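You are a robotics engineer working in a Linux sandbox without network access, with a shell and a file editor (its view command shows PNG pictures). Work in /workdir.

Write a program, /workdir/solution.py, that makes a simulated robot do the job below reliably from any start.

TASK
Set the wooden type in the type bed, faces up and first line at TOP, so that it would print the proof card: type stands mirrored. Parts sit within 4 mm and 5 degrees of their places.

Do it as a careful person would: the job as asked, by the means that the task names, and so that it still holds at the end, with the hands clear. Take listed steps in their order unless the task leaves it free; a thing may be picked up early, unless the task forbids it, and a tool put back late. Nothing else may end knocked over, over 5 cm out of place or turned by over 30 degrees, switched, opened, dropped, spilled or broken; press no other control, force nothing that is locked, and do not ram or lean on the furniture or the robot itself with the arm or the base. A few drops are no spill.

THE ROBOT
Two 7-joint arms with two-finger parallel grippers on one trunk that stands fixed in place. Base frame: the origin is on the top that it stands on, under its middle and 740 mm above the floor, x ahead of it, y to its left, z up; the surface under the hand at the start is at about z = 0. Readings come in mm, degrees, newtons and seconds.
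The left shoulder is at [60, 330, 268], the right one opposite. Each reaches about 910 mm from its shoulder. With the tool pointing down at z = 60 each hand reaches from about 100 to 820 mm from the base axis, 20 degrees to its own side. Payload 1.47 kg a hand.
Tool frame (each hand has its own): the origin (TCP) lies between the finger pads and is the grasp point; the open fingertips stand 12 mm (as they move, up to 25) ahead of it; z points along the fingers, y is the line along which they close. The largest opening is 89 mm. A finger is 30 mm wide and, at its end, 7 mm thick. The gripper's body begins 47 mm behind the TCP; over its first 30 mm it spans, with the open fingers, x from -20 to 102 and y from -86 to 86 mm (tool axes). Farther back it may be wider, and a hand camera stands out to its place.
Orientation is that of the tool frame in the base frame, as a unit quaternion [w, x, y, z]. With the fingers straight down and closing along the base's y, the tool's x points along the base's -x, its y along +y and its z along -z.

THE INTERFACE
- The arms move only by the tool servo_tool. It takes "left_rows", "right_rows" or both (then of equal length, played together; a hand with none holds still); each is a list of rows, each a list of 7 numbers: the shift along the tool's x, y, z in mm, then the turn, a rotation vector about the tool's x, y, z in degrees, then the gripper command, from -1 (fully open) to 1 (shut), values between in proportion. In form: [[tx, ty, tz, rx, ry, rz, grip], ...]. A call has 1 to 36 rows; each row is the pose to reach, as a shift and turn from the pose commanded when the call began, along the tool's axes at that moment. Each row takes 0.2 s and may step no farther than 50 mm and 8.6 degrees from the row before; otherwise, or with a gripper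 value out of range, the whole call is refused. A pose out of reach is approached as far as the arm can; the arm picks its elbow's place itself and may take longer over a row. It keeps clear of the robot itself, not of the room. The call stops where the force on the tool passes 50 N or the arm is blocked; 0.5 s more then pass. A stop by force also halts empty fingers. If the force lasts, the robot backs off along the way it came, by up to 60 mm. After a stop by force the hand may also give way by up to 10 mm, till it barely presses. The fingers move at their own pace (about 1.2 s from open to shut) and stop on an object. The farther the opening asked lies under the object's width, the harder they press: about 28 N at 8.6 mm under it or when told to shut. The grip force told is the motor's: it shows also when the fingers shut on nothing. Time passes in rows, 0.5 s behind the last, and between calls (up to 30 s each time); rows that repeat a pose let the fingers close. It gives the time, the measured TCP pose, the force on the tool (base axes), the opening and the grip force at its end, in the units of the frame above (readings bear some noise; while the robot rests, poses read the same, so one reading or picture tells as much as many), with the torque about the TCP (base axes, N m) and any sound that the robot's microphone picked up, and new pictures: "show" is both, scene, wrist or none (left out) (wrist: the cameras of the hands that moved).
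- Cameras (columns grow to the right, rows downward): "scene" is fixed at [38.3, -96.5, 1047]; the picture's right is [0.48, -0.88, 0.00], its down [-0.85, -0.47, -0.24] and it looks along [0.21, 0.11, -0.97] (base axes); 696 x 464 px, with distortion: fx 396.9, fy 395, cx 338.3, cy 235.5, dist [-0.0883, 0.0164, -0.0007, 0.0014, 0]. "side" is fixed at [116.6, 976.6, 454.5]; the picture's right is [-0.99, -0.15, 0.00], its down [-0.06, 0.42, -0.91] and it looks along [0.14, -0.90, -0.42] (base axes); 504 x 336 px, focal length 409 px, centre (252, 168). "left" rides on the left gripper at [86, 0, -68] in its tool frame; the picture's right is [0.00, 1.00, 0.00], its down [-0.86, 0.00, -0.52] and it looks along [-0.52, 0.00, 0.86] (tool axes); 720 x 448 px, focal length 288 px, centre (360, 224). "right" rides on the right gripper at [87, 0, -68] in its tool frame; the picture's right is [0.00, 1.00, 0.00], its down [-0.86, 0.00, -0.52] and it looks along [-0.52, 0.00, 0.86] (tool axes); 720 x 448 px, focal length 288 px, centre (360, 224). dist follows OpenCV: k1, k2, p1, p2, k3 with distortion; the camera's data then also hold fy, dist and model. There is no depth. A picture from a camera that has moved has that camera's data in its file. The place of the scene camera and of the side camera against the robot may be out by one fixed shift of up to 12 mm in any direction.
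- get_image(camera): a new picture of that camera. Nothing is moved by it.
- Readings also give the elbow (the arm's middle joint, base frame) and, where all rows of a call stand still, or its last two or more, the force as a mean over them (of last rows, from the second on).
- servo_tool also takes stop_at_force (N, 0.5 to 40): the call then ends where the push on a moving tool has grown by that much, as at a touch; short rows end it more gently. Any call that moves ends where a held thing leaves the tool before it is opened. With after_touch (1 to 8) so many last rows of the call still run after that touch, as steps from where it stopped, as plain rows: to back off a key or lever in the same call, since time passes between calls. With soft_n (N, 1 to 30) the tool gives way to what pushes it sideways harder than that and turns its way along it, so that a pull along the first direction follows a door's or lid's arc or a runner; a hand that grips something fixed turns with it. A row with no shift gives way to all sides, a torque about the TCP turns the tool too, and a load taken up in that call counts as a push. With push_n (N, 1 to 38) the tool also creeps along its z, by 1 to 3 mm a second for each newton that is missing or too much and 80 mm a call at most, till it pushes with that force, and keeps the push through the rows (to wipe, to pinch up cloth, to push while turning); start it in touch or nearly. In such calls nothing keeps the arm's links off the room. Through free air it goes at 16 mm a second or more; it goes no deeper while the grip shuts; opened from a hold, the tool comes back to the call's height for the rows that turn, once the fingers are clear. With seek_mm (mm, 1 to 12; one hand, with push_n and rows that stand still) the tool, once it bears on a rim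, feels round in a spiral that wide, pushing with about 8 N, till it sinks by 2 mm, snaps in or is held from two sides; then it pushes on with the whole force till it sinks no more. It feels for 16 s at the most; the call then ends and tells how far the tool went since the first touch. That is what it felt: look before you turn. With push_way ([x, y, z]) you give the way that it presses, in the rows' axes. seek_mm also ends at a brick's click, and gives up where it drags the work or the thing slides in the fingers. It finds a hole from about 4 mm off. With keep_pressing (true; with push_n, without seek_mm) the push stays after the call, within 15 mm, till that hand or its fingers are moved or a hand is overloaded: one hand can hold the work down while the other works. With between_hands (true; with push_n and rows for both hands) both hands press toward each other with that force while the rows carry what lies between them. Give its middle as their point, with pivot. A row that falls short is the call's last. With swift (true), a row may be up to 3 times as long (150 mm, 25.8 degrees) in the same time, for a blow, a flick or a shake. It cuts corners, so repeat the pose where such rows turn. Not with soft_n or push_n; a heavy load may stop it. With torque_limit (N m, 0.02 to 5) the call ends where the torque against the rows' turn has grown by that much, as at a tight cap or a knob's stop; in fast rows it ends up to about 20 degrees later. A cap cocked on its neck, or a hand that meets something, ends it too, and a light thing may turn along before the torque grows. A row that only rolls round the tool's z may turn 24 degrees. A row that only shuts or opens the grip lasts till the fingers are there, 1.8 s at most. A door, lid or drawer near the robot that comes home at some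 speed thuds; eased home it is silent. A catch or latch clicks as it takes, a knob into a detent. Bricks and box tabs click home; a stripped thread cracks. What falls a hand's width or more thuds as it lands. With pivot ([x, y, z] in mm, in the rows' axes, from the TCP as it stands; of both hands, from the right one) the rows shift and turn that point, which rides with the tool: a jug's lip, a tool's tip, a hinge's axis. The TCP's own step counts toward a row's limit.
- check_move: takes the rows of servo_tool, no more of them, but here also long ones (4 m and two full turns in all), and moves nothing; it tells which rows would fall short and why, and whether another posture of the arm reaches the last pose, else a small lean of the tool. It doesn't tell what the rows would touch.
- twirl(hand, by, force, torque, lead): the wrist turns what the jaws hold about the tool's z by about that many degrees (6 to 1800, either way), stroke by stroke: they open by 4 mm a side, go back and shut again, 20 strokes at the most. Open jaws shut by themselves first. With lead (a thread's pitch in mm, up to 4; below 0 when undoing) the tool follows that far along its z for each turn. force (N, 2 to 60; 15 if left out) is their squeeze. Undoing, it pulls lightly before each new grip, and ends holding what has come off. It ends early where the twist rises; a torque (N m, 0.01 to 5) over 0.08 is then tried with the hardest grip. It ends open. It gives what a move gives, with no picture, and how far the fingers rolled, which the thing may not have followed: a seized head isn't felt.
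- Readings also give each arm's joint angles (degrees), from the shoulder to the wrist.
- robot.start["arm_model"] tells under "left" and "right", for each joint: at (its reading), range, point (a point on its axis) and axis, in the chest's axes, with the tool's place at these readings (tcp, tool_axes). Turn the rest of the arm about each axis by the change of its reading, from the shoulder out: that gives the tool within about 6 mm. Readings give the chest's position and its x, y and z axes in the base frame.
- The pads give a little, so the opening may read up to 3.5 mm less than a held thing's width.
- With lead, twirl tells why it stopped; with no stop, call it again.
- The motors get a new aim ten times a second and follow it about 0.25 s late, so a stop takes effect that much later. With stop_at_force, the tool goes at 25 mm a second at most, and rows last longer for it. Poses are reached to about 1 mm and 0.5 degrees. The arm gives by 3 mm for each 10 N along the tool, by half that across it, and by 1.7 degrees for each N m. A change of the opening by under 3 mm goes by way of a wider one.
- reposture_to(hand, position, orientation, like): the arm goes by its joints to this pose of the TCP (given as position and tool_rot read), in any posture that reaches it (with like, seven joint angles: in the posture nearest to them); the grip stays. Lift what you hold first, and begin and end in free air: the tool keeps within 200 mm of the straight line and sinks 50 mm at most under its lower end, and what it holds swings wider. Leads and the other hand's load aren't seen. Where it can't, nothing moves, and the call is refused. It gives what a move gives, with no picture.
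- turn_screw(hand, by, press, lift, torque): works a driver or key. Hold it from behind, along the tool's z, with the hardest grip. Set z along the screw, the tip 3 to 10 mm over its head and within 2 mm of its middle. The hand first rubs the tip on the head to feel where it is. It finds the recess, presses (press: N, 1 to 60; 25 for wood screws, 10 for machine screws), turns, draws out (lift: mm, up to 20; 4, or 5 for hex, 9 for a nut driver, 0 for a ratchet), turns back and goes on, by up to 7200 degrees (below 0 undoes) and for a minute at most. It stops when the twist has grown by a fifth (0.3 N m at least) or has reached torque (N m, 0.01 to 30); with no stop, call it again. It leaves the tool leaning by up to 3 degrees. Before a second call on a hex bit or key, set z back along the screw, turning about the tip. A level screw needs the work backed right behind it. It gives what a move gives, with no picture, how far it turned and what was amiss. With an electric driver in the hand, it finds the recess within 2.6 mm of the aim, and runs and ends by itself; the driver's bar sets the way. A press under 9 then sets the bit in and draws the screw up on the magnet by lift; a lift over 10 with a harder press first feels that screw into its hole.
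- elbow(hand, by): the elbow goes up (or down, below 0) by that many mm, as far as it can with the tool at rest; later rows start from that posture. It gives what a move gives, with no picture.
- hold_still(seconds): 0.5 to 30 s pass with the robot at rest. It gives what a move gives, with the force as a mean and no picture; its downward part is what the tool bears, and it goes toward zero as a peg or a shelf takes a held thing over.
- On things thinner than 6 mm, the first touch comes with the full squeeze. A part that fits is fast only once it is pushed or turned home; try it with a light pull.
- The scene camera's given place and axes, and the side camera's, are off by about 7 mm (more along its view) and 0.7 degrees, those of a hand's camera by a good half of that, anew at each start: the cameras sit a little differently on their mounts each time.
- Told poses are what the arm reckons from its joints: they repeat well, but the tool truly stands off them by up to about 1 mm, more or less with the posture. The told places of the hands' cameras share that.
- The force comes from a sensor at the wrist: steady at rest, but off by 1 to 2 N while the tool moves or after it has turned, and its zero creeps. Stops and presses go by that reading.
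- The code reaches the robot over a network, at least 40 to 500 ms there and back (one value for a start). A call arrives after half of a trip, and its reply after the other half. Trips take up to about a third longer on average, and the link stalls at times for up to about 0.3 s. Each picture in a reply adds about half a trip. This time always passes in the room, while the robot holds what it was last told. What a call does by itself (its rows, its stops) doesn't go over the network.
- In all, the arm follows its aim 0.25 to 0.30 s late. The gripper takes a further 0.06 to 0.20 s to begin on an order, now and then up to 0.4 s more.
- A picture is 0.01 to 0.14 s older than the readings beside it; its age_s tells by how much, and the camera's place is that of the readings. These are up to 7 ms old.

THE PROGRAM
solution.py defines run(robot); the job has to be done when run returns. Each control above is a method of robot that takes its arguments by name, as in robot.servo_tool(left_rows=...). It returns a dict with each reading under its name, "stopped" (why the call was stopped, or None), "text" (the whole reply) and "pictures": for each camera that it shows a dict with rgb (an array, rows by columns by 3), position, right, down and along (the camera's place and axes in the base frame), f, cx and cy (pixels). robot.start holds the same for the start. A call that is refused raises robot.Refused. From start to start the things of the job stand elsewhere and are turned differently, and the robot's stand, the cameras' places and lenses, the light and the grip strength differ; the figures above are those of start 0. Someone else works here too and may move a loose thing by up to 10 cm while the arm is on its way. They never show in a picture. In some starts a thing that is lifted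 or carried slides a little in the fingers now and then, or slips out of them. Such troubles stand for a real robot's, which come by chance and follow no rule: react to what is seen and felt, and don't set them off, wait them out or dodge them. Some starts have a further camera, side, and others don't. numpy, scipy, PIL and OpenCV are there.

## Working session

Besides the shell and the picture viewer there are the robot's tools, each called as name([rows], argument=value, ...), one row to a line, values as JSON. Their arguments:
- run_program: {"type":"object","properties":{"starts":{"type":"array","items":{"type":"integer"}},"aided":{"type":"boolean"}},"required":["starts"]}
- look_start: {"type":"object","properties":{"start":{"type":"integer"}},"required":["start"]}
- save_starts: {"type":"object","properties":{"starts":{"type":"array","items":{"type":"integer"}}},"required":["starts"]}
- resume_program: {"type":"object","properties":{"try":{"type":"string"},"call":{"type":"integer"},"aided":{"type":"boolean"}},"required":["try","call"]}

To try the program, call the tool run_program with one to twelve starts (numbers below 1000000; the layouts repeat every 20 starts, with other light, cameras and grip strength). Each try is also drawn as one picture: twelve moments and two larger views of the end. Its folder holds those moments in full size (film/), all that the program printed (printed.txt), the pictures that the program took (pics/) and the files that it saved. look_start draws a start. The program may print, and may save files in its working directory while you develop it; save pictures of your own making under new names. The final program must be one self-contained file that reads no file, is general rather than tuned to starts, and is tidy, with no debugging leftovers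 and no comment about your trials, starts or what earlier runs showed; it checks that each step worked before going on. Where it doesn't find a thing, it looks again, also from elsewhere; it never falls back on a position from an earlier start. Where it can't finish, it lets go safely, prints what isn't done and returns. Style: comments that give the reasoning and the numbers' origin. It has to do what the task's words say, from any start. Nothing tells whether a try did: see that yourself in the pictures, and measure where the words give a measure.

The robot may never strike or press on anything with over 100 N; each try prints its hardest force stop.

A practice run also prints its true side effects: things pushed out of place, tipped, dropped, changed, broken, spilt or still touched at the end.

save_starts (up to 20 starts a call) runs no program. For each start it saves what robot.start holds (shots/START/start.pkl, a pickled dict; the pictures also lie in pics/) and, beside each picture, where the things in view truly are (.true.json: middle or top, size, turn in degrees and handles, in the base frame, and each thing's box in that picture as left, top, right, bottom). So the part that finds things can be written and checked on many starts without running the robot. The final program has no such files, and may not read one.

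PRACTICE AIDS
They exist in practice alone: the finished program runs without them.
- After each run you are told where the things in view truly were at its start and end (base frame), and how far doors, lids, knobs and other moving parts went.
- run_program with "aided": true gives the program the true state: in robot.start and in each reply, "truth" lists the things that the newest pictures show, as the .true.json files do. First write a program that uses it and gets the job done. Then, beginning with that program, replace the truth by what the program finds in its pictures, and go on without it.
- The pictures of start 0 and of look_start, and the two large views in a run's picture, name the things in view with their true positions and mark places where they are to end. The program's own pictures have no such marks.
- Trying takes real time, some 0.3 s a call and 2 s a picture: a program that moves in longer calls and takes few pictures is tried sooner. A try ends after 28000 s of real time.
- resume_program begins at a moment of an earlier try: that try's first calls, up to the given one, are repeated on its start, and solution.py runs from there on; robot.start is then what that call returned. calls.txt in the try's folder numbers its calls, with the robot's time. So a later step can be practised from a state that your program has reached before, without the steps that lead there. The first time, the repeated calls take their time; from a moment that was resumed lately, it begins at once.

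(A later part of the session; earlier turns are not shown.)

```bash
        return View(self.robot.get_image(camera='scene')['pictures']['scene'], self.scene_mount)

    def look_down(self, arm, point, height, yaw=None, pitch=-8):
        """A picture from straight over a point, or None.  The camera looks back toward the fingers by 31 degrees."""
        R = pointing_down(heading(point - arm.shoulder) if yaw is None else yaw, pitch)
        tool = Pose(R, point * (1, 1, 0) + Z * height - R @ HAND_CAMERA)
        arm.opening = FULL_OPENING
        return arm.picture() if self.travel(arm, tool) else None

    def sweep(self, arm, stations):
        """Pictures from over points given as reach and bearing toward the arm's own side."""
        points = (arm.from_polar(reach, arm.side * bearing, 0).p for reach, bearing in stations)
        return filter(None, (self.look_down(arm, point, 330) for point in points))

    def bed_views(self, arm):
        """Pictures of the whole bed: along its lines from both ends, then from other sides."""
        for angle in (-90, 90, -45, 45, 0):
            yaw = self.room.bed.yaw + 90 + arm.side * angle
            view = self.look_down(arm, self.room.bed.p + turn(2, yaw) @ X * 30, 190, yaw, -20)
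            if view:
                yield view

    def read_proof(self, scene):
        def views():
            yield scene
            # A hand camera behind the fingers, tipped up to look ahead.
            for y, arm in product((40, -90, 170), self.arms):
                if self.travel(arm, Pose(pointing_down(180 + 10 * arm.side, 30), (320, arm.side * y, 290))):
                    yield arm.picture()

        room = self.room
        found = next(filter(None, map(read_card, views())), None)
        if not found:
            raise Unfinished("the proof card can't be read")
        room.card, room.lines = found
        room.places = [lay_out(line, text) for line, text in enumerate(room.lines)]
        print('The proof reads:', named(' / '.join(room.lines)))

    def locate_bed(self, scene):
        """Find the bed to within 2 cm; gives its pose in the scene camera, if that shows it."""
        def look(view):
            return find_bed(view, self.room.lines, Pose.flat(350, 0), 400, range(0, 360, 4))

        by_scene = look(scene)
        by_hand = (look(view) for arm in self.arms for view in self.sweep(arm, [(520, -45), (450, -15)]))
        self.room.bed = by_scene or next(filter(None, by_hand), None)
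        if not self.room.bed:
            raise Unfinished("the type bed can't be found")
        return by_scene

    def calibrate(self, arm):
        """Measure the bed's place and the camera's mount together, from two sides of the bed."""
        bed, lines = self.room.bed, self.room.lines
        parts = []
        for view in self.bed_views(arm):
            found = find_bed(view, lines, bed, 45, np.r_[-8:9:2, 172:189:2])
            if found:
                bed = found
                parts.append((view, bed_relief(lines), view.fingers))
            if len(parts) == 2:
                break
        else:
            raise Unfinished(f"the {arm.name} hand's camera doesn't find the type bed")
        # The mount is out by about 4 mm and 0.4 degrees.
        x = fit_edges(parts, lambda x: [(view.told @ Pose.step(x)).inv @ bed @ Pose.flat(x[6], x[7], 0, x[8])
                                        for view, *_ in parts],
                      (4, 4, 4, 0.4, 0.4, 0.4, 10, 10, 3), (24, 16, 8, 4, 3, 2))
        arm.mount = Pose.step(x)
        self.room.bed = bed @ Pose.flat(x[6], x[7], 0, x[8])

    def take_stock(self, scene):
        """Note where the scene camera shows the loose things, the card too."""
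        card, lines = read_card(scene) or (None, None)
        if lines == self.room.lines:
            self.room.card = card
        self.room.observe(scene)

    def survey(self):
        self.clear_the_view()
        scene = self.scene_view()
        self.read_proof(scene)
        by_scene = self.locate_bed(scene)
        for arm in sorted(self.arms, key=lambda a: a is not self.active):
            views = list(self.sweep(arm, [(380, 60), (480, 5), (380, -50)]))
            self.calibrate(arm)
            for view in views:
                view.pose = view.told @ arm.mount
                self.room.observe(view)
        if by_scene:
            # The scene camera is out by up to 20 mm on the table; the bed shows by how much.
            self.scene_mount = Pose(p=(self.room.bed.p - by_scene.p) @ scene.told.R)
            scene.pose = scene.told @ self.scene_mount
            self.take_stock(scene)

    def examine(self, point):
        """Measure whatever block lies at a point, and however it lies, from three sides."""
        room = self.room
        arm = min(self.arms, key=lambda a: abs(norm((point - a.shoulder)[:2]) - 380) + 150 * (a is not self.active))
        arm.opening = FULL_OPENING
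        views = []
        for twist in (-110, 0, 110, 55, -55, -150, 150):
            R = pointing_down(heading(point - arm.shoulder) + twist)
            tools = (Pose(R, point * (1, 1, 0) + R[:, 0] * back + Z * z) for back, z in ((25, 115), (70, 150), (110, 230)))
            if len(views) < 3 and any(self.travel(arm, tool) for tool in tools):
                views.append(arm.picture())
        for view in views:
            room.observe(view)
            view.pose = room.bed @ room.sight_bed(view).inv @ view.pose
        # A tilted block can pass for a flat one in a single picture, so that isn't gone by.
        for block in room.state()[0]:
            if norm((block.pose.p - point)[:2]) < 20:
                room.blocks.remove(block)
        if len(views) < 2 or not room.missing():
            return
        for radius in (65, 42):
            evidence = [Evidence(view, point, radius, room.bed, room.lines, room.blocks) for view in views]
            _, block = max((fit_fallen(evidence, sort, point, (radius - 35) / 2) for sort in set(room.missing())),
                           key=lambda fit: fit[0])
            point = block.pose.p
        if block.score > 0.3:       # about 0.85 on the table, and half that on other blocks
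            self.examined = block.settled()
            room.blocks.append(self.examined)

    def search(self):
        """Look for missing blocks: under the hand, with the scene camera, then all over; True if one turns up."""
        def views():
            arm = self.active
            if arm:
                yield self.look_down(arm, arm.aim.p + 110 * unit((arm.aim.p - arm.shoulder) * (1, 1, 0)), 270)
            yield self.scene_view()
            for arm in self.arms:
                yield from self.sweep(arm, [(360, 110), (420, 55), (620, 10), (420, 0), (560, -35), (380, -60)])
            yield from self.bed_views(arm)

        room = self.room
        count, tried = len(room.missing()), []
        for block in room.state()[0]:
            block.grain = max(block.grain, 1.4)     # one may have been misread; any fair view now corrects that
        for view in filter(None, views()):
            room.observe(view)
            for point in room.strays(view)[:3]:
                if len(room.missing()) >= count and all(norm(point - other) > 30 for other in tried):
                    tried.append(point)
                    self.examine(point)
            if len(room.missing()) < count:
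                return True
        return False

    def proofread(self):
        """Read the bed afresh, forgetting what was put there."""
        room = self.room
        for number, view in zip(range(2), self.bed_views(self.active or self.arms[0])):
            if number == 0:
                room.blocks = [block for block in room.blocks if not over_bed(room.bed, block.pose.p)]
            room.observe(view)
            if not room.missing():
                break

    def sight_held(self, arm, view):
        """Measure how the block sits in the fingers; False if it isn't recognised there.

        The pads leave it free to slide along them and to turn about their normal.
        """
        held = arm.held
        spread = (3, 0.5, 3, 0.3, 3, 0.4)
        best = fit_block(view, held.sort, arm.tool @ held.pose, spread, (6, 3, 2, 1.5))
        if best.score < 0.92:
            best = max([best] + [fit_block(view, held.sort, arm.tool @ held.pose @ Pose.step([x, 0, z, 0, pitch, 0]),
                                           np.multiply(spread, (2, 1, 2, 1, 3, 1)), (8, 6, 3, 2, 1.5))
                                 for x, z, pitch in product((-9, 0, 9), (0, -6), (-15, 0, 15))], key=lambda b: b.score)
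        if best.score < 0.85:
            return False
        # Light and shade change its seeming distance by up to 2 mm, so that much isn't believed.
        pose, ray = arm.tool.inv @ best.pose, unit(held.pose.p - HAND_CAMERA)
        arm.held = Block(held.sort, pose.shifted(ray * np.clip((held.pose.p - pose.p) @ ray, -2, 2)), score=best.score)
        return True

    # ---- handling

    def approach(self, grip):
        """Go over a block and look at it, since it may have been moved; gives the grip as it is then, or None."""
        arm, room = grip.arm, self.room
        for _ in range(3):
            if arm is self.active and arm.opening > grip.opening + 15:
                arm.set_opening(grip.opening)
            arm.opening = grip.opening
            if not self.travel(arm, grip.hover, [grip.tool], grip.allow):
                if arm.width > grip.opening + 1:
                    arm.set_opening(grip.opening)
                    continue
                break
            if grip.block is self.examined:
                return grip
            old = grip.block
            if not any(old.overlaps(new) for new in room.observe(arm.picture())):
                if old in room.blocks:      # something is there, but not as it was
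                    self.examine(old.pose.p)
                return None
            grip = room.choose([arm], [block for block in room.state()[0] if old.overlaps(block)], arm)
            if not grip or max(arm.aim.gap(grip.hover)) < 10:
                return grip
        room.bad_grips.append((arm, grip.tool))
        return None

    def take(self, grip):
        """Grip a block from the hover over it and lift it; False if it isn't then in the fingers."""
        arm, room = grip.arm, self.room
        self.examined = None
        if abs(arm.width - grip.opening) > 2:
            arm.set_opening(grip.opening)
        way_down = between(arm.aim, grip.hover, 5, 4) + between(grip.hover, grip.tool, 5) + [grip.tool]
        if arm.follow(way_down, stop_at_force=6):
            arm.set_opening(0)
            # A block that is caught askew only comes square to the pads as it is lifted.
            if grip.width - 4 < arm.width < grip.width + 7:
                room.blocks.remove(grip.block)
                off = (arm.tool.inv @ grip.block.pose).p - grip.held.pose.p
                arm.held = Block(grip.block.sort, grip.held.pose.shifted(off * (1, 0, 1)))
                arm.go(grip.hover, mm=6 if over_bed(room.bed, grip.block.pose.p, 30) else 14)
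                return self.still_held(arm)
            arm.set_opening(grip.opening)
        arm.go(grip.hover, mm=10)
        room.bad_grips.append((arm, grip.tool))
        self.examine(grip.block.pose.p)
        return False

    def still_held(self, arm):
        """Whether the fingers still stand as wide as the block; if not they are drawn up clear of it."""
        middle, half = arm.held.box
        if arm.width > 2 * half @ abs(middle.R[1]) - 6:
            return True
        print(f'The {named(arm.held.sort)} has slipped out of the fingers.')
        arm.held = None
        arm.rise_to(90)
        return False

    def release(self, arm, play, ground):
        """Open, note where the block was left, and rise."""
        block = Block(arm.held.sort, arm.tool @ arm.held.pose, grain=1.0).settled(ground)
        arm.set_opening(arm.width + 2 * play)
        arm.held = None
        self.room.blocks.append(block)
        arm.rise_to(arm.aim.p[2] + HOVER)
        return block

    def put_down(self, arm, up):
        """Stand the held block on open table, feeling for it; a touch that comes too soon is something else."""
        for _ in range(6):
            tool = self.room.free_spot(arm, arm.aim, arm.held, up)
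            if not tool:
                break
            hover, near = tool.shifted(Z * HOVER), tool.shifted(Z * 6)
            if self.travel(arm, hover, [tool]) and self.still_held(arm):
                arm.follow(between(hover, near, 5) + between(near, tool.shifted(Z * -5), 1.4), stop_at_force=3.5)
                if arm.tool.p[2] < tool.p[2] + 11 and self.still_held(arm):
                    self.release(arm, 6, 0.0)
                    return
                arm.rise_to(hover.p[2])
            if not (arm.held and self.still_held(arm)):
                return
            self.room.bad_spots.append(tool(arm.held.pose.p))
        raise Unfinished('there is no way to a free spot on the table')

    def enter(self, arm, tools):
        """Go through the poses of lean_in by feel; True if the block is then between the walls."""
        low, dipped, touching, upright, sunk = tools
        if not arm.follow(between(arm.aim, low, 4, 2.5) + between(low, dipped, 1.2) + [dipped], stop_at_force=7):
            return False
        path = (between(dipped, touching, 1.2) + [touching] + between(touching, upright, 2, 1.8)
                + between(upright, sunk, 1.2) + [sunk])
        # On a rim it would stay 6 mm higher and press with 15 N.
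        return arm.follow(path, stop_at_force=10) and arm.tool.p[2] < sunk.p[2] + 3.5

    def put_in(self, arm, place, bed, attempt):
        """Put the held block in from over its place, in the bed as just seen; True if it stands on the floor."""
        room = self.room
        _, ready, gap = room.line_state(place.line)
        if place not in ready:
            return False
        spare = gap[1] - gap[0] - WIDTH[place.sort]
        # It goes in 4 mm short of its neighbour and is then pushed up to it.
        middle = np.array([np.mean(gap) + place.push * max(spare / 2 - 4, 0), LINE_Y[place.line], 0])
        gaps = [(Y, SLOT_WIDTH - DEPTH, RIM_Z)]
        if not place.push:      # the last block of a line first has to get between its neighbours
            gaps.insert(0, (X, spare, FLOOR_Z + BODY))
        for way, play, rim in gaps:
            ways = [[bed @ pose @ arm.held.pose.inv for pose in lean_in(place.sort, middle, way * side, play, rim)]
                    for side in ((-1, 1), (1, -1))[attempt % 2]]
            clear = [tools for tools in ways if room.slack(arm, [room.bed @ bed.inv @ t for t in tools], arm.width) > -2]
            if not clear or not self.enter(arm, clear[0]):
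                return False
        home = bed @ place.pose @ arm.held.pose.inv
        if place.push:
            arm.go(home.shifted(Z * 2 + bed.R[:, 0] * 2 * place.push), mm=1.2, stop_at_force=5)
        arm.go(arm.aim.shifted(Z * (home.p[2] - 2 - arm.aim.p[2])), mm=1, stop_at_force=5)
        return arm.tool.p[2] < home.p[2] + 4

    def set_block(self, arm, place):
        """Carry the held block to its place and set it; True if it is then seen to stand there."""
        room = self.room
        for attempt in range(3):
            gap = room.line_state(place.line)[2]
            x = np.mean(gap) + place.push * ((gap[1] - gap[0] - WIDTH[place.sort]) / 2 - 4)
            over = room.bed @ Pose.flat(x, LINE_Y[place.line], CARRY_Z + BODY / 2) @ arm.held.pose.inv
            if self.travel(arm, over):
                view = arm.picture()
                if self.sight_held(arm, view):
                    bed = room.sight_bed(view)
                    room.observe(view)
                    if self.put_in(arm, place, bed, attempt) and self.still_held(arm):
                        block = self.release(arm, 3.5, FLOOR_Z)
                        room.observe(arm.picture())
                        if block in room.blocks:
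                            room.blocks.remove(block)       # not seen there, so it counts as missing
                        return room.block_at(place) is not None
                arm.rise_to(over.p[2] + 2, 6)
            if not (arm.held and self.still_held(arm)):
                return False
        self.put_down(arm, Z)
        self.proofread()
        return False

    def compose(self):
        room = self.room
        absent, proofed, fresh_starts = [], False, 2
        # A block takes a step or two, a fallen one half a dozen.
        for _ in range(6 * len(''.join(room.lines))):
            while room.missing() not in ([], absent):
                if not self.search():
                    absent = room.missing()
            loose, ready = room.state()
            if not ready:
                if proofed:
                    return
                self.proofread()
                proofed = True
                continue
            grip = room.choose(self.arms, loose, self.active)
            if not grip:
                if not fresh_starts:
                    raise Unfinished("the blocks that are needed next can't be found or reached")
                # Something that is believed may be wrong, so all loose things are looked for anew.
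                fresh_starts, absent, room.bad_grips, room.bad_spots = fresh_starts - 1, [], [], []
                scene = self.scene_view()
                room.blocks = [block for block in room.blocks if block not in loose]
                self.take_stock(scene)
            elif self.active not in (None, grip.arm):
                self.take_stock(self.scene_view())
            elif not grip.block.face_up and grip.block is not self.examined:
                self.examine(grip.block.pose.p)
            elif (grip := self.approach(grip)) and self.take(grip):
                proofed = False
                if grip.place:
                    self.set_block(grip.arm, grip.place)
                else:
                    self.put_down(grip.arm, grip.up)
        raise Unfinished('too many steps went wrong')

    def withdraw(self):
        """Lower what is still held till it touches, let go, and take the hands away."""
        for arm in self.arms:
            if arm.held:
                arm.go(arm.aim.shifted(Z * (20 - arm.aim.p[2])), mm=3, stop_at_force=4)
                self.release(arm, 4, 0.0)
        if self.active:
            self.park(self.active)


def run(robot):
    job = Compositor(robot)
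    try:
        job.survey()
        job.compose()
        print('All lines are set and proofread.')
    except (Unfinished, robot.Refused) as why:
        unset = [f'{named(place.sort)} in line {place.line + 1}' for line in job.room.places for place in line[::-1]
                 if not job.room.block_at(place)]
        print(f'Not finished: {why}. Not set:', ', '.join(unset) or 'anything')
    finally:
        job.withdraw()
E
cd dev; python - <<'E'
from ed import sub
sub('1','''        return self.pose.R[2, 2] > 0.99
''','''        return self.pose.R[2, 2] > 0.999

    def overlaps(self, other):
        """Whether two sightings are of one place; a coarse one is out by up to four pixels."""
        return norm((self.pose.p - other.pose.p) * (1, 1, 0.7)) < 9 + 5 * max(self.grain, other.grain)

    def settled(self, ground=None):
        """The block laid flat, if it is so within 6 degrees or is known to lie on a ground of this height."""
        middle, half = self.box
        axis = abs(middle.R[2]).argmax()
        upright = turn_onto(middle.R[:, axis] * np.sign(middle.R[2, axis]), Z)
        if ground is None and norm(upright) > 6:
            return self
        if ground is None:
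            foot = middle.p[2] - half[axis]
            ground = next((z for z in (0, FLOOR_Z, RIM_Z) if foot < z + 3), foot)
        middle = Pose(from_rotvec(upright) @ middle.R, (*middle.p[:2], ground + half[axis]))
        return Block(self.sort, middle @ Pose(p=-Z * RELIEF / 2), self.grain, self.score)

''')
sub('1','''class Pose:
''','''def turn_onto(a, b):
    """The rotation vector that takes one unit vector to another."""
    return unit(np.cross(a, b)) * np.degrees(np.arccos(np.clip(a @ b, -1, 1)))


class Pose:
''')
sub('4','''        rising = start.R @ held.pose.R @ up
        level = from_rotvec(unit(np.cross(rising, Z)) * np.degrees(np.arccos(min(rising[2], 1)))) @ start.R
        level = turn(2, -heading(start.p - arm.shoulder)) @ level
''','''        level = from_rotvec(turn_onto(start.R @ held.pose.R @ up, Z)) @ start.R
        level = turn(2, -heading(start.p - arm.shoulder)) @ level
''')
sub('3',"lean = unit(np.cross(-Z, R[:, 2])) * np.degrees(np.arccos(min(-R[2, 2], 1)))","lean = turn_onto(-Z, R[:, 2])")
sub('3',"FINGER_HALF_WIDTH = 15.0\n","FINGER_HALF_WIDTH = 15.0\nHAND_CAMERA = np.array([86.0, 0.0, -68.0])\n")
sub('3','''    def set_opening(self''','''    def rise_to(self, height, mm=12.0):
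        self.go(self.aim.shifted(Z * max(height - self.aim.p[2], 0)), mm)

    def set_opening(self''')
sub('3','''        return View(self.robot.get_image(camera=self.name)['pictures'][self.name], self.mount or Pose())
''','''        tool, width = self.tool, self.width
        fingers = [(tool @ Pose(p=(0, side * (width / 2 + y), tip_ahead(width) - z)), np.array(half))
                   for side in (1, -1) for y, z, half in ((6, 20, (16, 6, 21)), (16, 62, (20, 16, 38)))]
        if self.held:
            fingers.append((tool @ self.held.pose, self.held.half + 3))
        return View(self.robot.get_image(camera=self.name)['pictures'][self.name], self.mount or Pose(), fingers)
''')
sub('2','''        if best and best.score > (0.88 if grain < 1.8 else 0.965):
            blocks.append(best)
''','''        if best and best.score > (0.88 if grain < 1.8 else 0.965):
            face = best.pose((grid(0.6, 0.6, 0.6) + Z) * best.half)
            if not any(box_hides(*box, view.pose.p, face).any() for box in view.fingers):
                blocks.append(best)
''')
sub('2','''    return np.where(hit, enter, np.inf), hit & (z > half[2] - 0.01) & inked(sort)[row, column]
''','''    # From behind, the face still shows its red walls.
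    ink = np.where(start[:, 2] > half[2], (z > half[2] - 0.01) & inked(sort)[row, column], z > half[2] - RELIEF / 2)
    return np.where(hit, enter, np.inf), hit & ink
''')
sub('2','''    def score(self, sort, R, p):
        depth, ink = cast(sort, R, p, self.eye, self.rays)
        return (np.where(ink, self.gain[1], self.gain[0]) * (depth < self.depth + 1)).sum(1)


def fit_fallen(evidence, sort, point):
    """A block that may lie any way up near a point; its score is the share of the evidence that it explains.

    Random poses are tried and the best ones refined by ever smaller random steps.
''','''    def weigh(self, sort, R, p):
        """For a stack of poses of a block: the gain over the rays that it takes up, and their number."""
        depth, ink = cast(sort, R, p, self.eye, self.rays)
        shown = depth < self.depth + 1
        return np.array([(np.where(ink, self.gain[1], self.gain[0]) * shown).sum(1), shown.sum(1)])


def fit_fallen(evidence, sort, point, spread):
    """The gain from a block that lies any way up near a point, and that block, scored by its gain per ray.

    Random poses are tried and the best ones refined by ever smaller random steps.
''')
sub('2','''        return np.concatenate([sum(e.score(sort, R[k:k + 50], p[k:k + 50]) for e in evidence) for k in range(0, len(R), 50)])''',
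'''        return np.concatenate([sum(e.weigh(sort, R[k:k + 50], p[k:k + 50])[0] for e in evidence)
                               for k in range(0, len(R), 50)])''')
sub('2',"R, p = refine(Rotation.random(600, random).as_matrix(), np.tile(point, (600, 1)), 40, np.geomspace(4, 1, 50))",
"R, p = Rotation.random(1000, random).as_matrix(), random.normal(point, spread, (1000, 3))\n    R, p = refine(R, p, 50, np.geomspace(5, 1, 80))")
sub('2',"    return Block(sort, Pose(R[0], p[0]), 0.0, rate(R, p)[0] / sum(e.gain.max(0).clip(0).sum() + 1 for e in evidence))",
"    gain, rays = sum(e.weigh(sort, R[:1], p[:1])[:, 0] for e in evidence)\n    return gain, Block(sort, Pose(R[0], p[0]), 0.7, gain / max(rays, 300))")
s=open('../src/debug.py').read()
i=s.index("for _n in ('choose'");j=s.index("_init = ")
s=s[:i]+'''for _n in ('take', 'set_block', 'put_down', 'search', 'park', 'put_in', 'enter'): _wrap(Compositor, _n)
for _n in ('choose', 'observe', 'strays'): _wrap(Room, _n)
_wrap(Compositor, 'examine', lambda s, a, r, h: f'-> {_d(s.examined)}')
_wrap(Compositor, 'calibrate', lambda s, a, r, h: f'mount {_six(a[0].mount)} bed {_d(s.room.bed)}')
_wrap(Compositor, 'survey', lambda s, a, r, h: f'card mid {_d(s.room.card @ Pose(p=Y * 81.5))} missing {s.room.missing()} {_d(s.room.blocks)}')
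_wrap(Compositor, 'take_stock', lambda s, a, r, h: f'card mid {_d(s.room.card @ Pose(p=Y * 81.5))} missing {s.room.missing()} n {len(s.room.blocks)}')
_wrap(Compositor, 'sight_held', lambda s, a, r, h: f'{h.sort} d {np.round(a[0].held.pose.p - h.pose.p, 2).tolist()} {np.round(to_rotvec(a[0].held.pose.R @ h.pose.R.T), 1).tolist()} s {a[0].held.score:.3f}')
_wrap(Compositor, 'proofread', lambda s, a, r, h: 'FORME ' + ' '.join(f'{p.sort}{s.room.offset(s.room.block_at(p), p)[0][:2]}' for L in s.room.places for p in L if s.room.block_at(p)))
_route = Room.route
def _r(self, arm, start, goal, *a):
    r = _route(self, arm, start, goal, *a)
    if not r: _p('   NOROUTE', _d((start, goal)), a[0], f'{self.slack(arm, [goal], *a[:2]):.1f}')
    return r
Room.route = _r
'''+s[j:]
s=s.replace("_p(f'{name}{_d(a)} = ","_p(f'{name}{_d(a[:1] if name in (\"choose\", \"enter\") else a)} = ").replace("s.n == 480","s.n == _LIMIT").replace("_LOG = []","_LOG = []\n_LIMIT = 620")
open('../src/debug.py','w').write(s)
E
cat > t2.py <<'E'
# offline dry run of the planner on true layouts
from common import load,truth
import pickle,time,sys
from sol import *
np.set_printoptions(suppress=True,precision=0,linewidth=170)
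def srt(t): return '*' if 'heart' in t['name'] else t['name'].split()[1].upper()
beds=pickle.load(open('beds.pkl','rb'))
class Fake:
    class Refused(Exception):pass
def setup(s):
    d=load(s);T=truth(s);tc=[t for t in T if 'card' in t['name']][0]
    r=Fake();r.start=d;J=Compositor(r);R=J.room
    R.card=Pose.flat(*tc['centre'][:2],0,tc['yaw'])@Pose(p=-81.5*Y)
    b=beds[s];R.bed=Pose.flat(b[0],b[1],0,b[3] if b[3]<0 else b[3]-180)
    R.lines=('CRAFT','WITH*','HEART');R.places=[lay_out(i,t) for i,t in enumerate(R.lines)]
    R.blocks=[Block(srt(t),Pose.flat(*t['centre'][:2],BODY/2,t['yaw']),1) for t in T if 'block' in t['name']]
    for a in J.arms: park(a)
    return J
def put(a,t,w=49):
    a.aim=t;q=Rotation.from_matrix(t.R).as_quat();a.readings.update({a.name+'_position':t.p,a.name+'_tool_rot':[q[3],*q[:3]],a.name+'_width':w,a.name+'_joint angles':a.postures([t])[0]*a.signs})
def park(a): put(a,a.from_polar(PARK[0],a.side*PARK[1],PARK[2]))
FAILS=[]
def dry(J,steps=45,until=None):
    out=[];ok=True;R=J.room
    while R.state()[1] and len(out)<steps and not (until and until()):
        g=R.choose(J.arms,R.state()[0],J.active)
        if not g: out.append('STUCK '+str([(b.sort,b.pose.p) for b in R.state()[0]][-3:]));return False,out
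        a=g.arm
        if J.active not in (None,a): park(J.active);J.active=None;continue
        J.active=a
        r1=R.route(a,a.aim,g.hover,g.opening,None,g.allow)
        if not r1: FAILS.append((a.name,a.to_polar(a.aim),a.to_polar(g.hover)))
        R.blocks.remove(g.block)
        if g.place: t=R.bed@g.place.pose@g.held.pose.inv;h=t.shifted(Z*32)
        else: t=R.free_spot(a,g.hover,g.held,g.up);h=t.shifted(Z*HOVER)
        r2=R.route(a,g.hover,h,g.width,g.held)
        if not r2: FAILS.append((a.name,a.to_polar(g.hover),a.to_polar(h)))
        for r in (r1,r2):
            if r:
                for u,v in zip(r,r[1:]):
                    d,an=u.gap(v); assert d<49 and an<8.5,(d,an)
        R.blocks.append(Block(g.block.sort,t@g.held.pose,1));put(a,h)
        ln=lambda t:np.degrees(np.arccos(min(1,-t.R[2,2])))
        out.append(a.name[0]+g.block.sort+('' if g.place else f'({ln(g.tool):.0f}>{ln(t):.0f}{"dsu"[int(g.up[2])+1]})')+(f'[{g.allow}]' if g.allow else '')+('' if r1 else '!R1')+('' if r2 else '!R2')+(f'^{max(t.p[2] for t in r2):.0f}' if r2 and max(t.p[2] for t in r2)>110 else '')+('~' if g.opening-g.width<11 else ''))
        ok&=bool(r1 and r2)
    return ok,out
if __name__=='__main__':
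  for s in range(20):
    t=time.time();ok,out=dry(setup(s));print(s,f'{time.time()-t:.0f}s',len(out),' '.join(o for o in out if len(o)>2))
  for f in FAILS: print(f)
E
../build.sh; python t2.py
```

```text
0 2s 20 lR~ rA(12>12u) lR(12>12u) lE(22>22u) l*(22>22u) rT(30>30u)
1 2s 19 rE!R1 rT(22>22u) rT(12>12u) lR(12>12u) lW(22>22u)
2 1s 16 lF~ lC(12>12u)
3 2s 19 l*(12>12u) lH(22>22u) lT(0>0u) rA(12>12u)
4 2s 20 rC(30>30u) lE(0>0u) l*(0>0u) lH(22>22u) lW(12>12u)
5 1s 17 rT(30>30u) lE(12>12u)
6 2s 20 rF~ rH(22>22u) rT(30>30u) lT(12>12u) lR(12>12u) rA(12>12u)
7 2s 19 lT(30>30u) lI(12>12u) lC(30>30u) lT(22>22u)
8 1s 18 lH(0>0u) rI(12>12u) lW(30>30u)
9 1s 18 rT~ rT(30>30u) rI(22>22u) lR(0>0u)
10 1s 19 lR(12>12u) lH(22>22u) rT(12>12u) lW(22>22u)
11 1s 19 l*(22>22u) lH(12>12u) lI(12>12u) rA(12>12u)
12 2s 22 rH(0>0u) rH!R2 lE!R1 lC(12>12u) rT(30>30u) rA(0>0u) l*(30>30u) rH(12>12u) lT(12>12u)
13 1s 18 lH(22>22u) lA(22>22u) lI(12>12u)
14 2s 18 l*(22>22u) lA(30>30u) rA(12>12u)
15 1s 19 rT~ rC(22>22u) rH(0>0u) rT(12>12u) rH(22>22u)
16 1s 16 rC(22>22u)
17 1s 18 rH(12>12u) rA(12>12u) rT(12>12u)
18 1s 17 rI(30>30u) lF(12>12u)
19 2s 19 l*(12>12u) lH(22>22u) rF(12>12u) rA(22>22u)
('right', array([300., -78., 290.,   0.,  -0.,  -0.]), array([ 485.,   79.,   76., -135.,    0.,   -0.]))
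('right', array([420.,  68.,  76.,   4.,   0.,  -0.]), array([ 209.,   45.,   72., -137.,    0.,   -0.]))
('left', array([300.,  78., 290.,   0.,  -0.,   0.]), array([ 464.,  -87.,   76., -121.,    0.,   -0.]))
```

```bash
cd /workdir; ls; wc -l src/*; cat build.sh; cat src/1_things.py
```

```text
build.sh
dev
out
pics
runs
shots
solution.py
src
start0
  207 src/1_things.py
  552 src/2_vision.py
  248 src/3_arm.py
  382 src/4_job.py
  444 src/5_job.py
   82 src/debug.py
 1915 total
#!/bin/sh
cd /workdir; cat src/[1-9]_*.py > dev/sol.py
if [ "$1" = final ]; then cp dev/sol.py solution.py; elif [ "$1" = debug ]; then cat dev/sol.py src/debug.py > solution.py; fi
"""Set wooden type in the type bed so that it would print the proof card.

The card is read, the bed and the loose blocks are found, and every line is
filled in mirrored order from its two ends inward.  A block is gripped across
its body, so that the fingers stand over the bars between the lines.  A slot is
under 1 mm wider than a block, about as much as the arm's joints stick, so the
block goes in as a person would put it in: tilted, one edge against a wall,
then upright.  Blocks that can't be gripped that way where they lie (beside
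the robot or the card, or fallen over) are first moved to open table.

Lengths are in mm and angles in degrees, in the base frame unless said otherwise.
"""
from functools import cache, cached_property
from itertools import product

import cv2
import numpy as np
from scipy.spatial.transform import Rotation

# ---------------------------------------------------------------- the things
# Sizes are measured on the things themselves: outlines in close pictures,
# heights by touch, a block's depth by the opening of the fingers.

# A block's frame: origin in the middle of its wooden body, z out of the face,
# y toward the head of the letter, x along the line.
WIDTH = {'A': 35, 'C': 33, 'E': 26, 'F': 25, 'H': 32, 'I': 14, 'R': 31, 'T': 29, 'W': 47, '*': 39}
DEPTH, BODY, RELIEF = 37.0, 21.3, 2.0
# Outlines of the raised faces, mirrored as they stand on the blocks ('*' is the
# heart).  Rings run anticlockwise round the ink; '|' begins a counter.
FACES = {
    'A': '-4.5,16 -15.5,-16 -8.1,-16 -6.2,-10.4 6.2,-10.4 8.1,-16 15.5,-16 4.5,16 | 0,7 3.8,-4.2 -3.8,-4.2',
    'C': '-1.5,16 -5.9,15.2 -9.5,13.2 -12.9,9.5 -14.4,5.1 -7.1,5.1 -4.4,7.9 -1.3,9 3.1,8.1 5.2,6.3 6.7,3 7,-1.1 '
         '5.8,-5.2 3.2,-7.9 0.6,-8.8 -3.2,-8.4 -7.3,-5 -14.4,-5 -12.9,-9.4 -9.2,-13.3 -5,-15.4 0.1,-16 4.7,-15.1 '
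         '8,-13.3 10.5,-11.1 13.2,-6.7 14.4,0.1 13.3,6.4 10.6,11 8,13.3 2.6,15.7',
    'E': '-11,16 -11,9.8 2.5,9.8 2.5,3.1 -9.6,3.1 -9.6,-2.8 2.5,-2.8 2.5,-9.8 -11,-9.8 -11,-16 11,-16 11,16',
    'F': '-10.5,16 -10.5,9.8 2.7,9.8 2.7,3 -7.2,3 -7.2,-3 2.7,-3 2.7,-16 10.5,-16 10.5,16',
    'H': '-14,16 -14,-16 -6.2,-16 -6.2,-3 6.2,-3 6.2,-16 14,-16 14,16 6.2,16 6.2,3.4 -6.2,3.4 -6.2,16',
    'I': '-5,16 -5,-16 5,-16 5,16',
    'R': '-10.4,13 -13,8.9 -13.3,3.5 -11.7,0.2 -9.6,-1.7 -6,-3.5 -13.5,-16 -4.5,-16 2.6,-4 5,-4 5,-16 13.4,-16 '
         '13.4,16 -2.2,16 -7.3,14.9 | -4.4,7.8 -1.8,9.5 5,9.5 5,1.6 -2.8,1.9 -4.9,4.6',
    'T': '-12.5,16 -12.5,9.8 -4,9.8 -4,-16 4,-16 4,9.8 12.5,9.8 12.5,16',
    'W': '-21.5,16 -13.8,-16 -4.8,-16 0,3.5 4.8,-16 13.8,-16 21.5,16 13.7,16 9.3,-6 4.1,16 -4.1,16 -9.4,-6 -13.8,16',
    '*': '11.7,14.9 8.4,15.3 5.9,14.9 2.7,13.1 0,10 -2.7,13.1 -5.9,14.9 -8.4,15.3 -11.7,14.9 -14.6,13 -17,9.9 '
         '-17.5,6.2 -16.7,3.1 -14.7,0 -4.5,-9.9 0,-15.6 4.5,-9.9 14.7,0 16.7,3.1 17.5,6.2 17,9.9 14.6,13',
}

# The bed's frame: origin on the table under the middle line, y toward TOP,
# x to the right as TOP is read.
BED_HALF_WIDTH, BED_FOOT, BED_HEAD = 102.0, -100.0, 110.0
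FLOOR_Z, RIM_Z = 6.0, 14.0
LINE_Y = (60.0, 0.0, -60.0)
SLOT_WIDTH = 37.8
SLOT_SPARE = 2.4            # a slot is this much longer than its line of type

# The card's frame: origin in the middle of its lower edge, x as it is read,
# y level and to its back.  It shows the lines enlarged.
CARD_HALF_WIDTH, CARD_DEPTH, CARD_HEIGHT, CARD_SLOPE = 150.0, 163.0, 213.0, 62.0
PROOF_SCALE = 1.27
PROOF_LINES = (192.0, 115.5, 38.5)      # middles of the lines, up the slope

X, Y, Z = np.eye(3)


def turn(axis, degrees):
    """Rotation matrices about the x, y or z axis (0, 1, 2), one for each angle."""
    a = np.radians(degrees)
    i, j = (axis + 1) % 3, (axis + 2) % 3
    m = np.zeros(np.shape(a) + (3, 3))
    m[..., axis, axis] = 1
    m[..., i, i] = m[..., j, j] = np.cos(a)
    m[..., j, i] = np.sin(a)
    m[..., i, j] = -np.sin(a)
    return m


def from_rotvec(degrees):
    return Rotation.from_rotvec(degrees, degrees=True).as_matrix()


def to_rotvec(matrix):
    return Rotation.from_matrix(matrix).as_rotvec(degrees=True)


def wrap(degrees):
    return (degrees + 180) % 360 - 180


def heading(v):
    return np.degrees(np.arctan2(v[1], v[0]))


def norm(v):
    return np.linalg.norm(v, axis=-1)


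def unit(v):
    return v / np.maximum(norm(v), 1e-9)[..., None]


def turn_onto(a, b):
    """The rotation vector that takes one unit vector to another."""
    return unit(np.cross(a, b)) * np.degrees(np.arccos(np.clip(a @ b, -1, 1)))


class Pose:
    """A rigid frame: its axes are the columns of R, its origin is p."""

    def __init__(self, R=np.eye(3), p=(0, 0, 0)):
        self.R, self.p = np.array(R, float), np.array(p, float)

    @classmethod
    def flat(cls, x, y, z=0.0, yaw=0.0):
        return cls(turn(2, yaw), (x, y, z))

    @classmethod
    def step(cls, six):
        """From a shift and a rotation vector."""
        return cls(from_rotvec(six[3:6]), six[:3])

    def __matmul__(self, other):
        return Pose(self.R @ other.R, self.R @ other.p + self.p)

    def __call__(self, points):
        return np.asarray(points) @ self.R.T + self.p

    def shifted(self, by):
        return Pose(self.R, self.p + by)

    def gap(self, other):
        """Distance and angle to another pose."""
        return norm(self.p - other.p), norm(to_rotvec(self.R.T @ other.R))

    @property
    def inv(self):
        return Pose(self.R.T, -self.R.T @ self.p)

    @property
    def yaw(self):
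        return heading(self.R[:, 0])


def box_distance(pose, half, points):
    """Signed distance of points from a box."""
    d = abs(pose.inv(points)) - half
    return norm(np.maximum(d, 0)) + np.minimum(d.max(-1), 0)


def box_hides(pose, half, eye, points):
    """Whether a box stands between the eye and each point."""
    start = pose.inv(eye)
    way = pose.inv(points) - start + 1e-9
    a, b = (-half - start) / way, (half - start) / way
    enter, leave = np.minimum(a, b).max(-1), np.maximum(a, b).min(-1)
    return (enter < leave) & (enter < 1) & (leave > 0)


def half_size(sort):
    return np.array([WIDTH[sort], DEPTH, BODY]) / 2


@cache
def rings(sort):
    return [np.array([pair.split(',') for pair in ring.split()], float) for ring in FACES[sort].split('|')]


def slot_length(line):
    return sum(WIDTH[sort] for sort in line) + SLOT_SPARE


class Block:
    """One piece of type as last seen; grain is the size of a pixel on it."""

    def __init__(self, sort, pose, grain=0.0, score=1.0):
        self.sort, self.pose, self.grain, self.score = sort, pose, grain, score

    @property
    def half(self):
        return half_size(self.sort)

    @property
    def box(self):
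        """Pose and half size of the box round body and raised face."""
        return self.pose @ Pose(p=Z * RELIEF / 2), self.half + Z * RELIEF / 2

    @property
    def face_up(self):
        return self.pose.R[2, 2] > 0.999

    def overlaps(self, other):
        """Whether two sightings are of one place; a coarse one is out by up to four pixels."""
        return norm((self.pose.p - other.pose.p) * (1, 1, 0.7)) < 9 + 5 * max(self.grain, other.grain)

    def settled(self, ground=None):
        """The block laid flat, if it is so within 6 degrees or is known to lie on a ground of this height."""
        middle, half = self.box
        axis = abs(middle.R[2]).argmax()
        upright = turn_onto(middle.R[:, axis] * np.sign(middle.R[2, axis]), Z)
        if ground is None and norm(upright) > 6:
            return self
        if ground is None:
            foot = middle.p[2] - half[axis]
            ground = next((z for z in (0, FLOOR_Z, RIM_Z) if foot < z + 3), foot)
        middle = Pose(from_rotvec(upright) @ middle.R, (*middle.p[:2], ground + half[axis]))
        return Block(self.sort, middle @ Pose(p=-Z * RELIEF / 2), self.grain, self.score)
```

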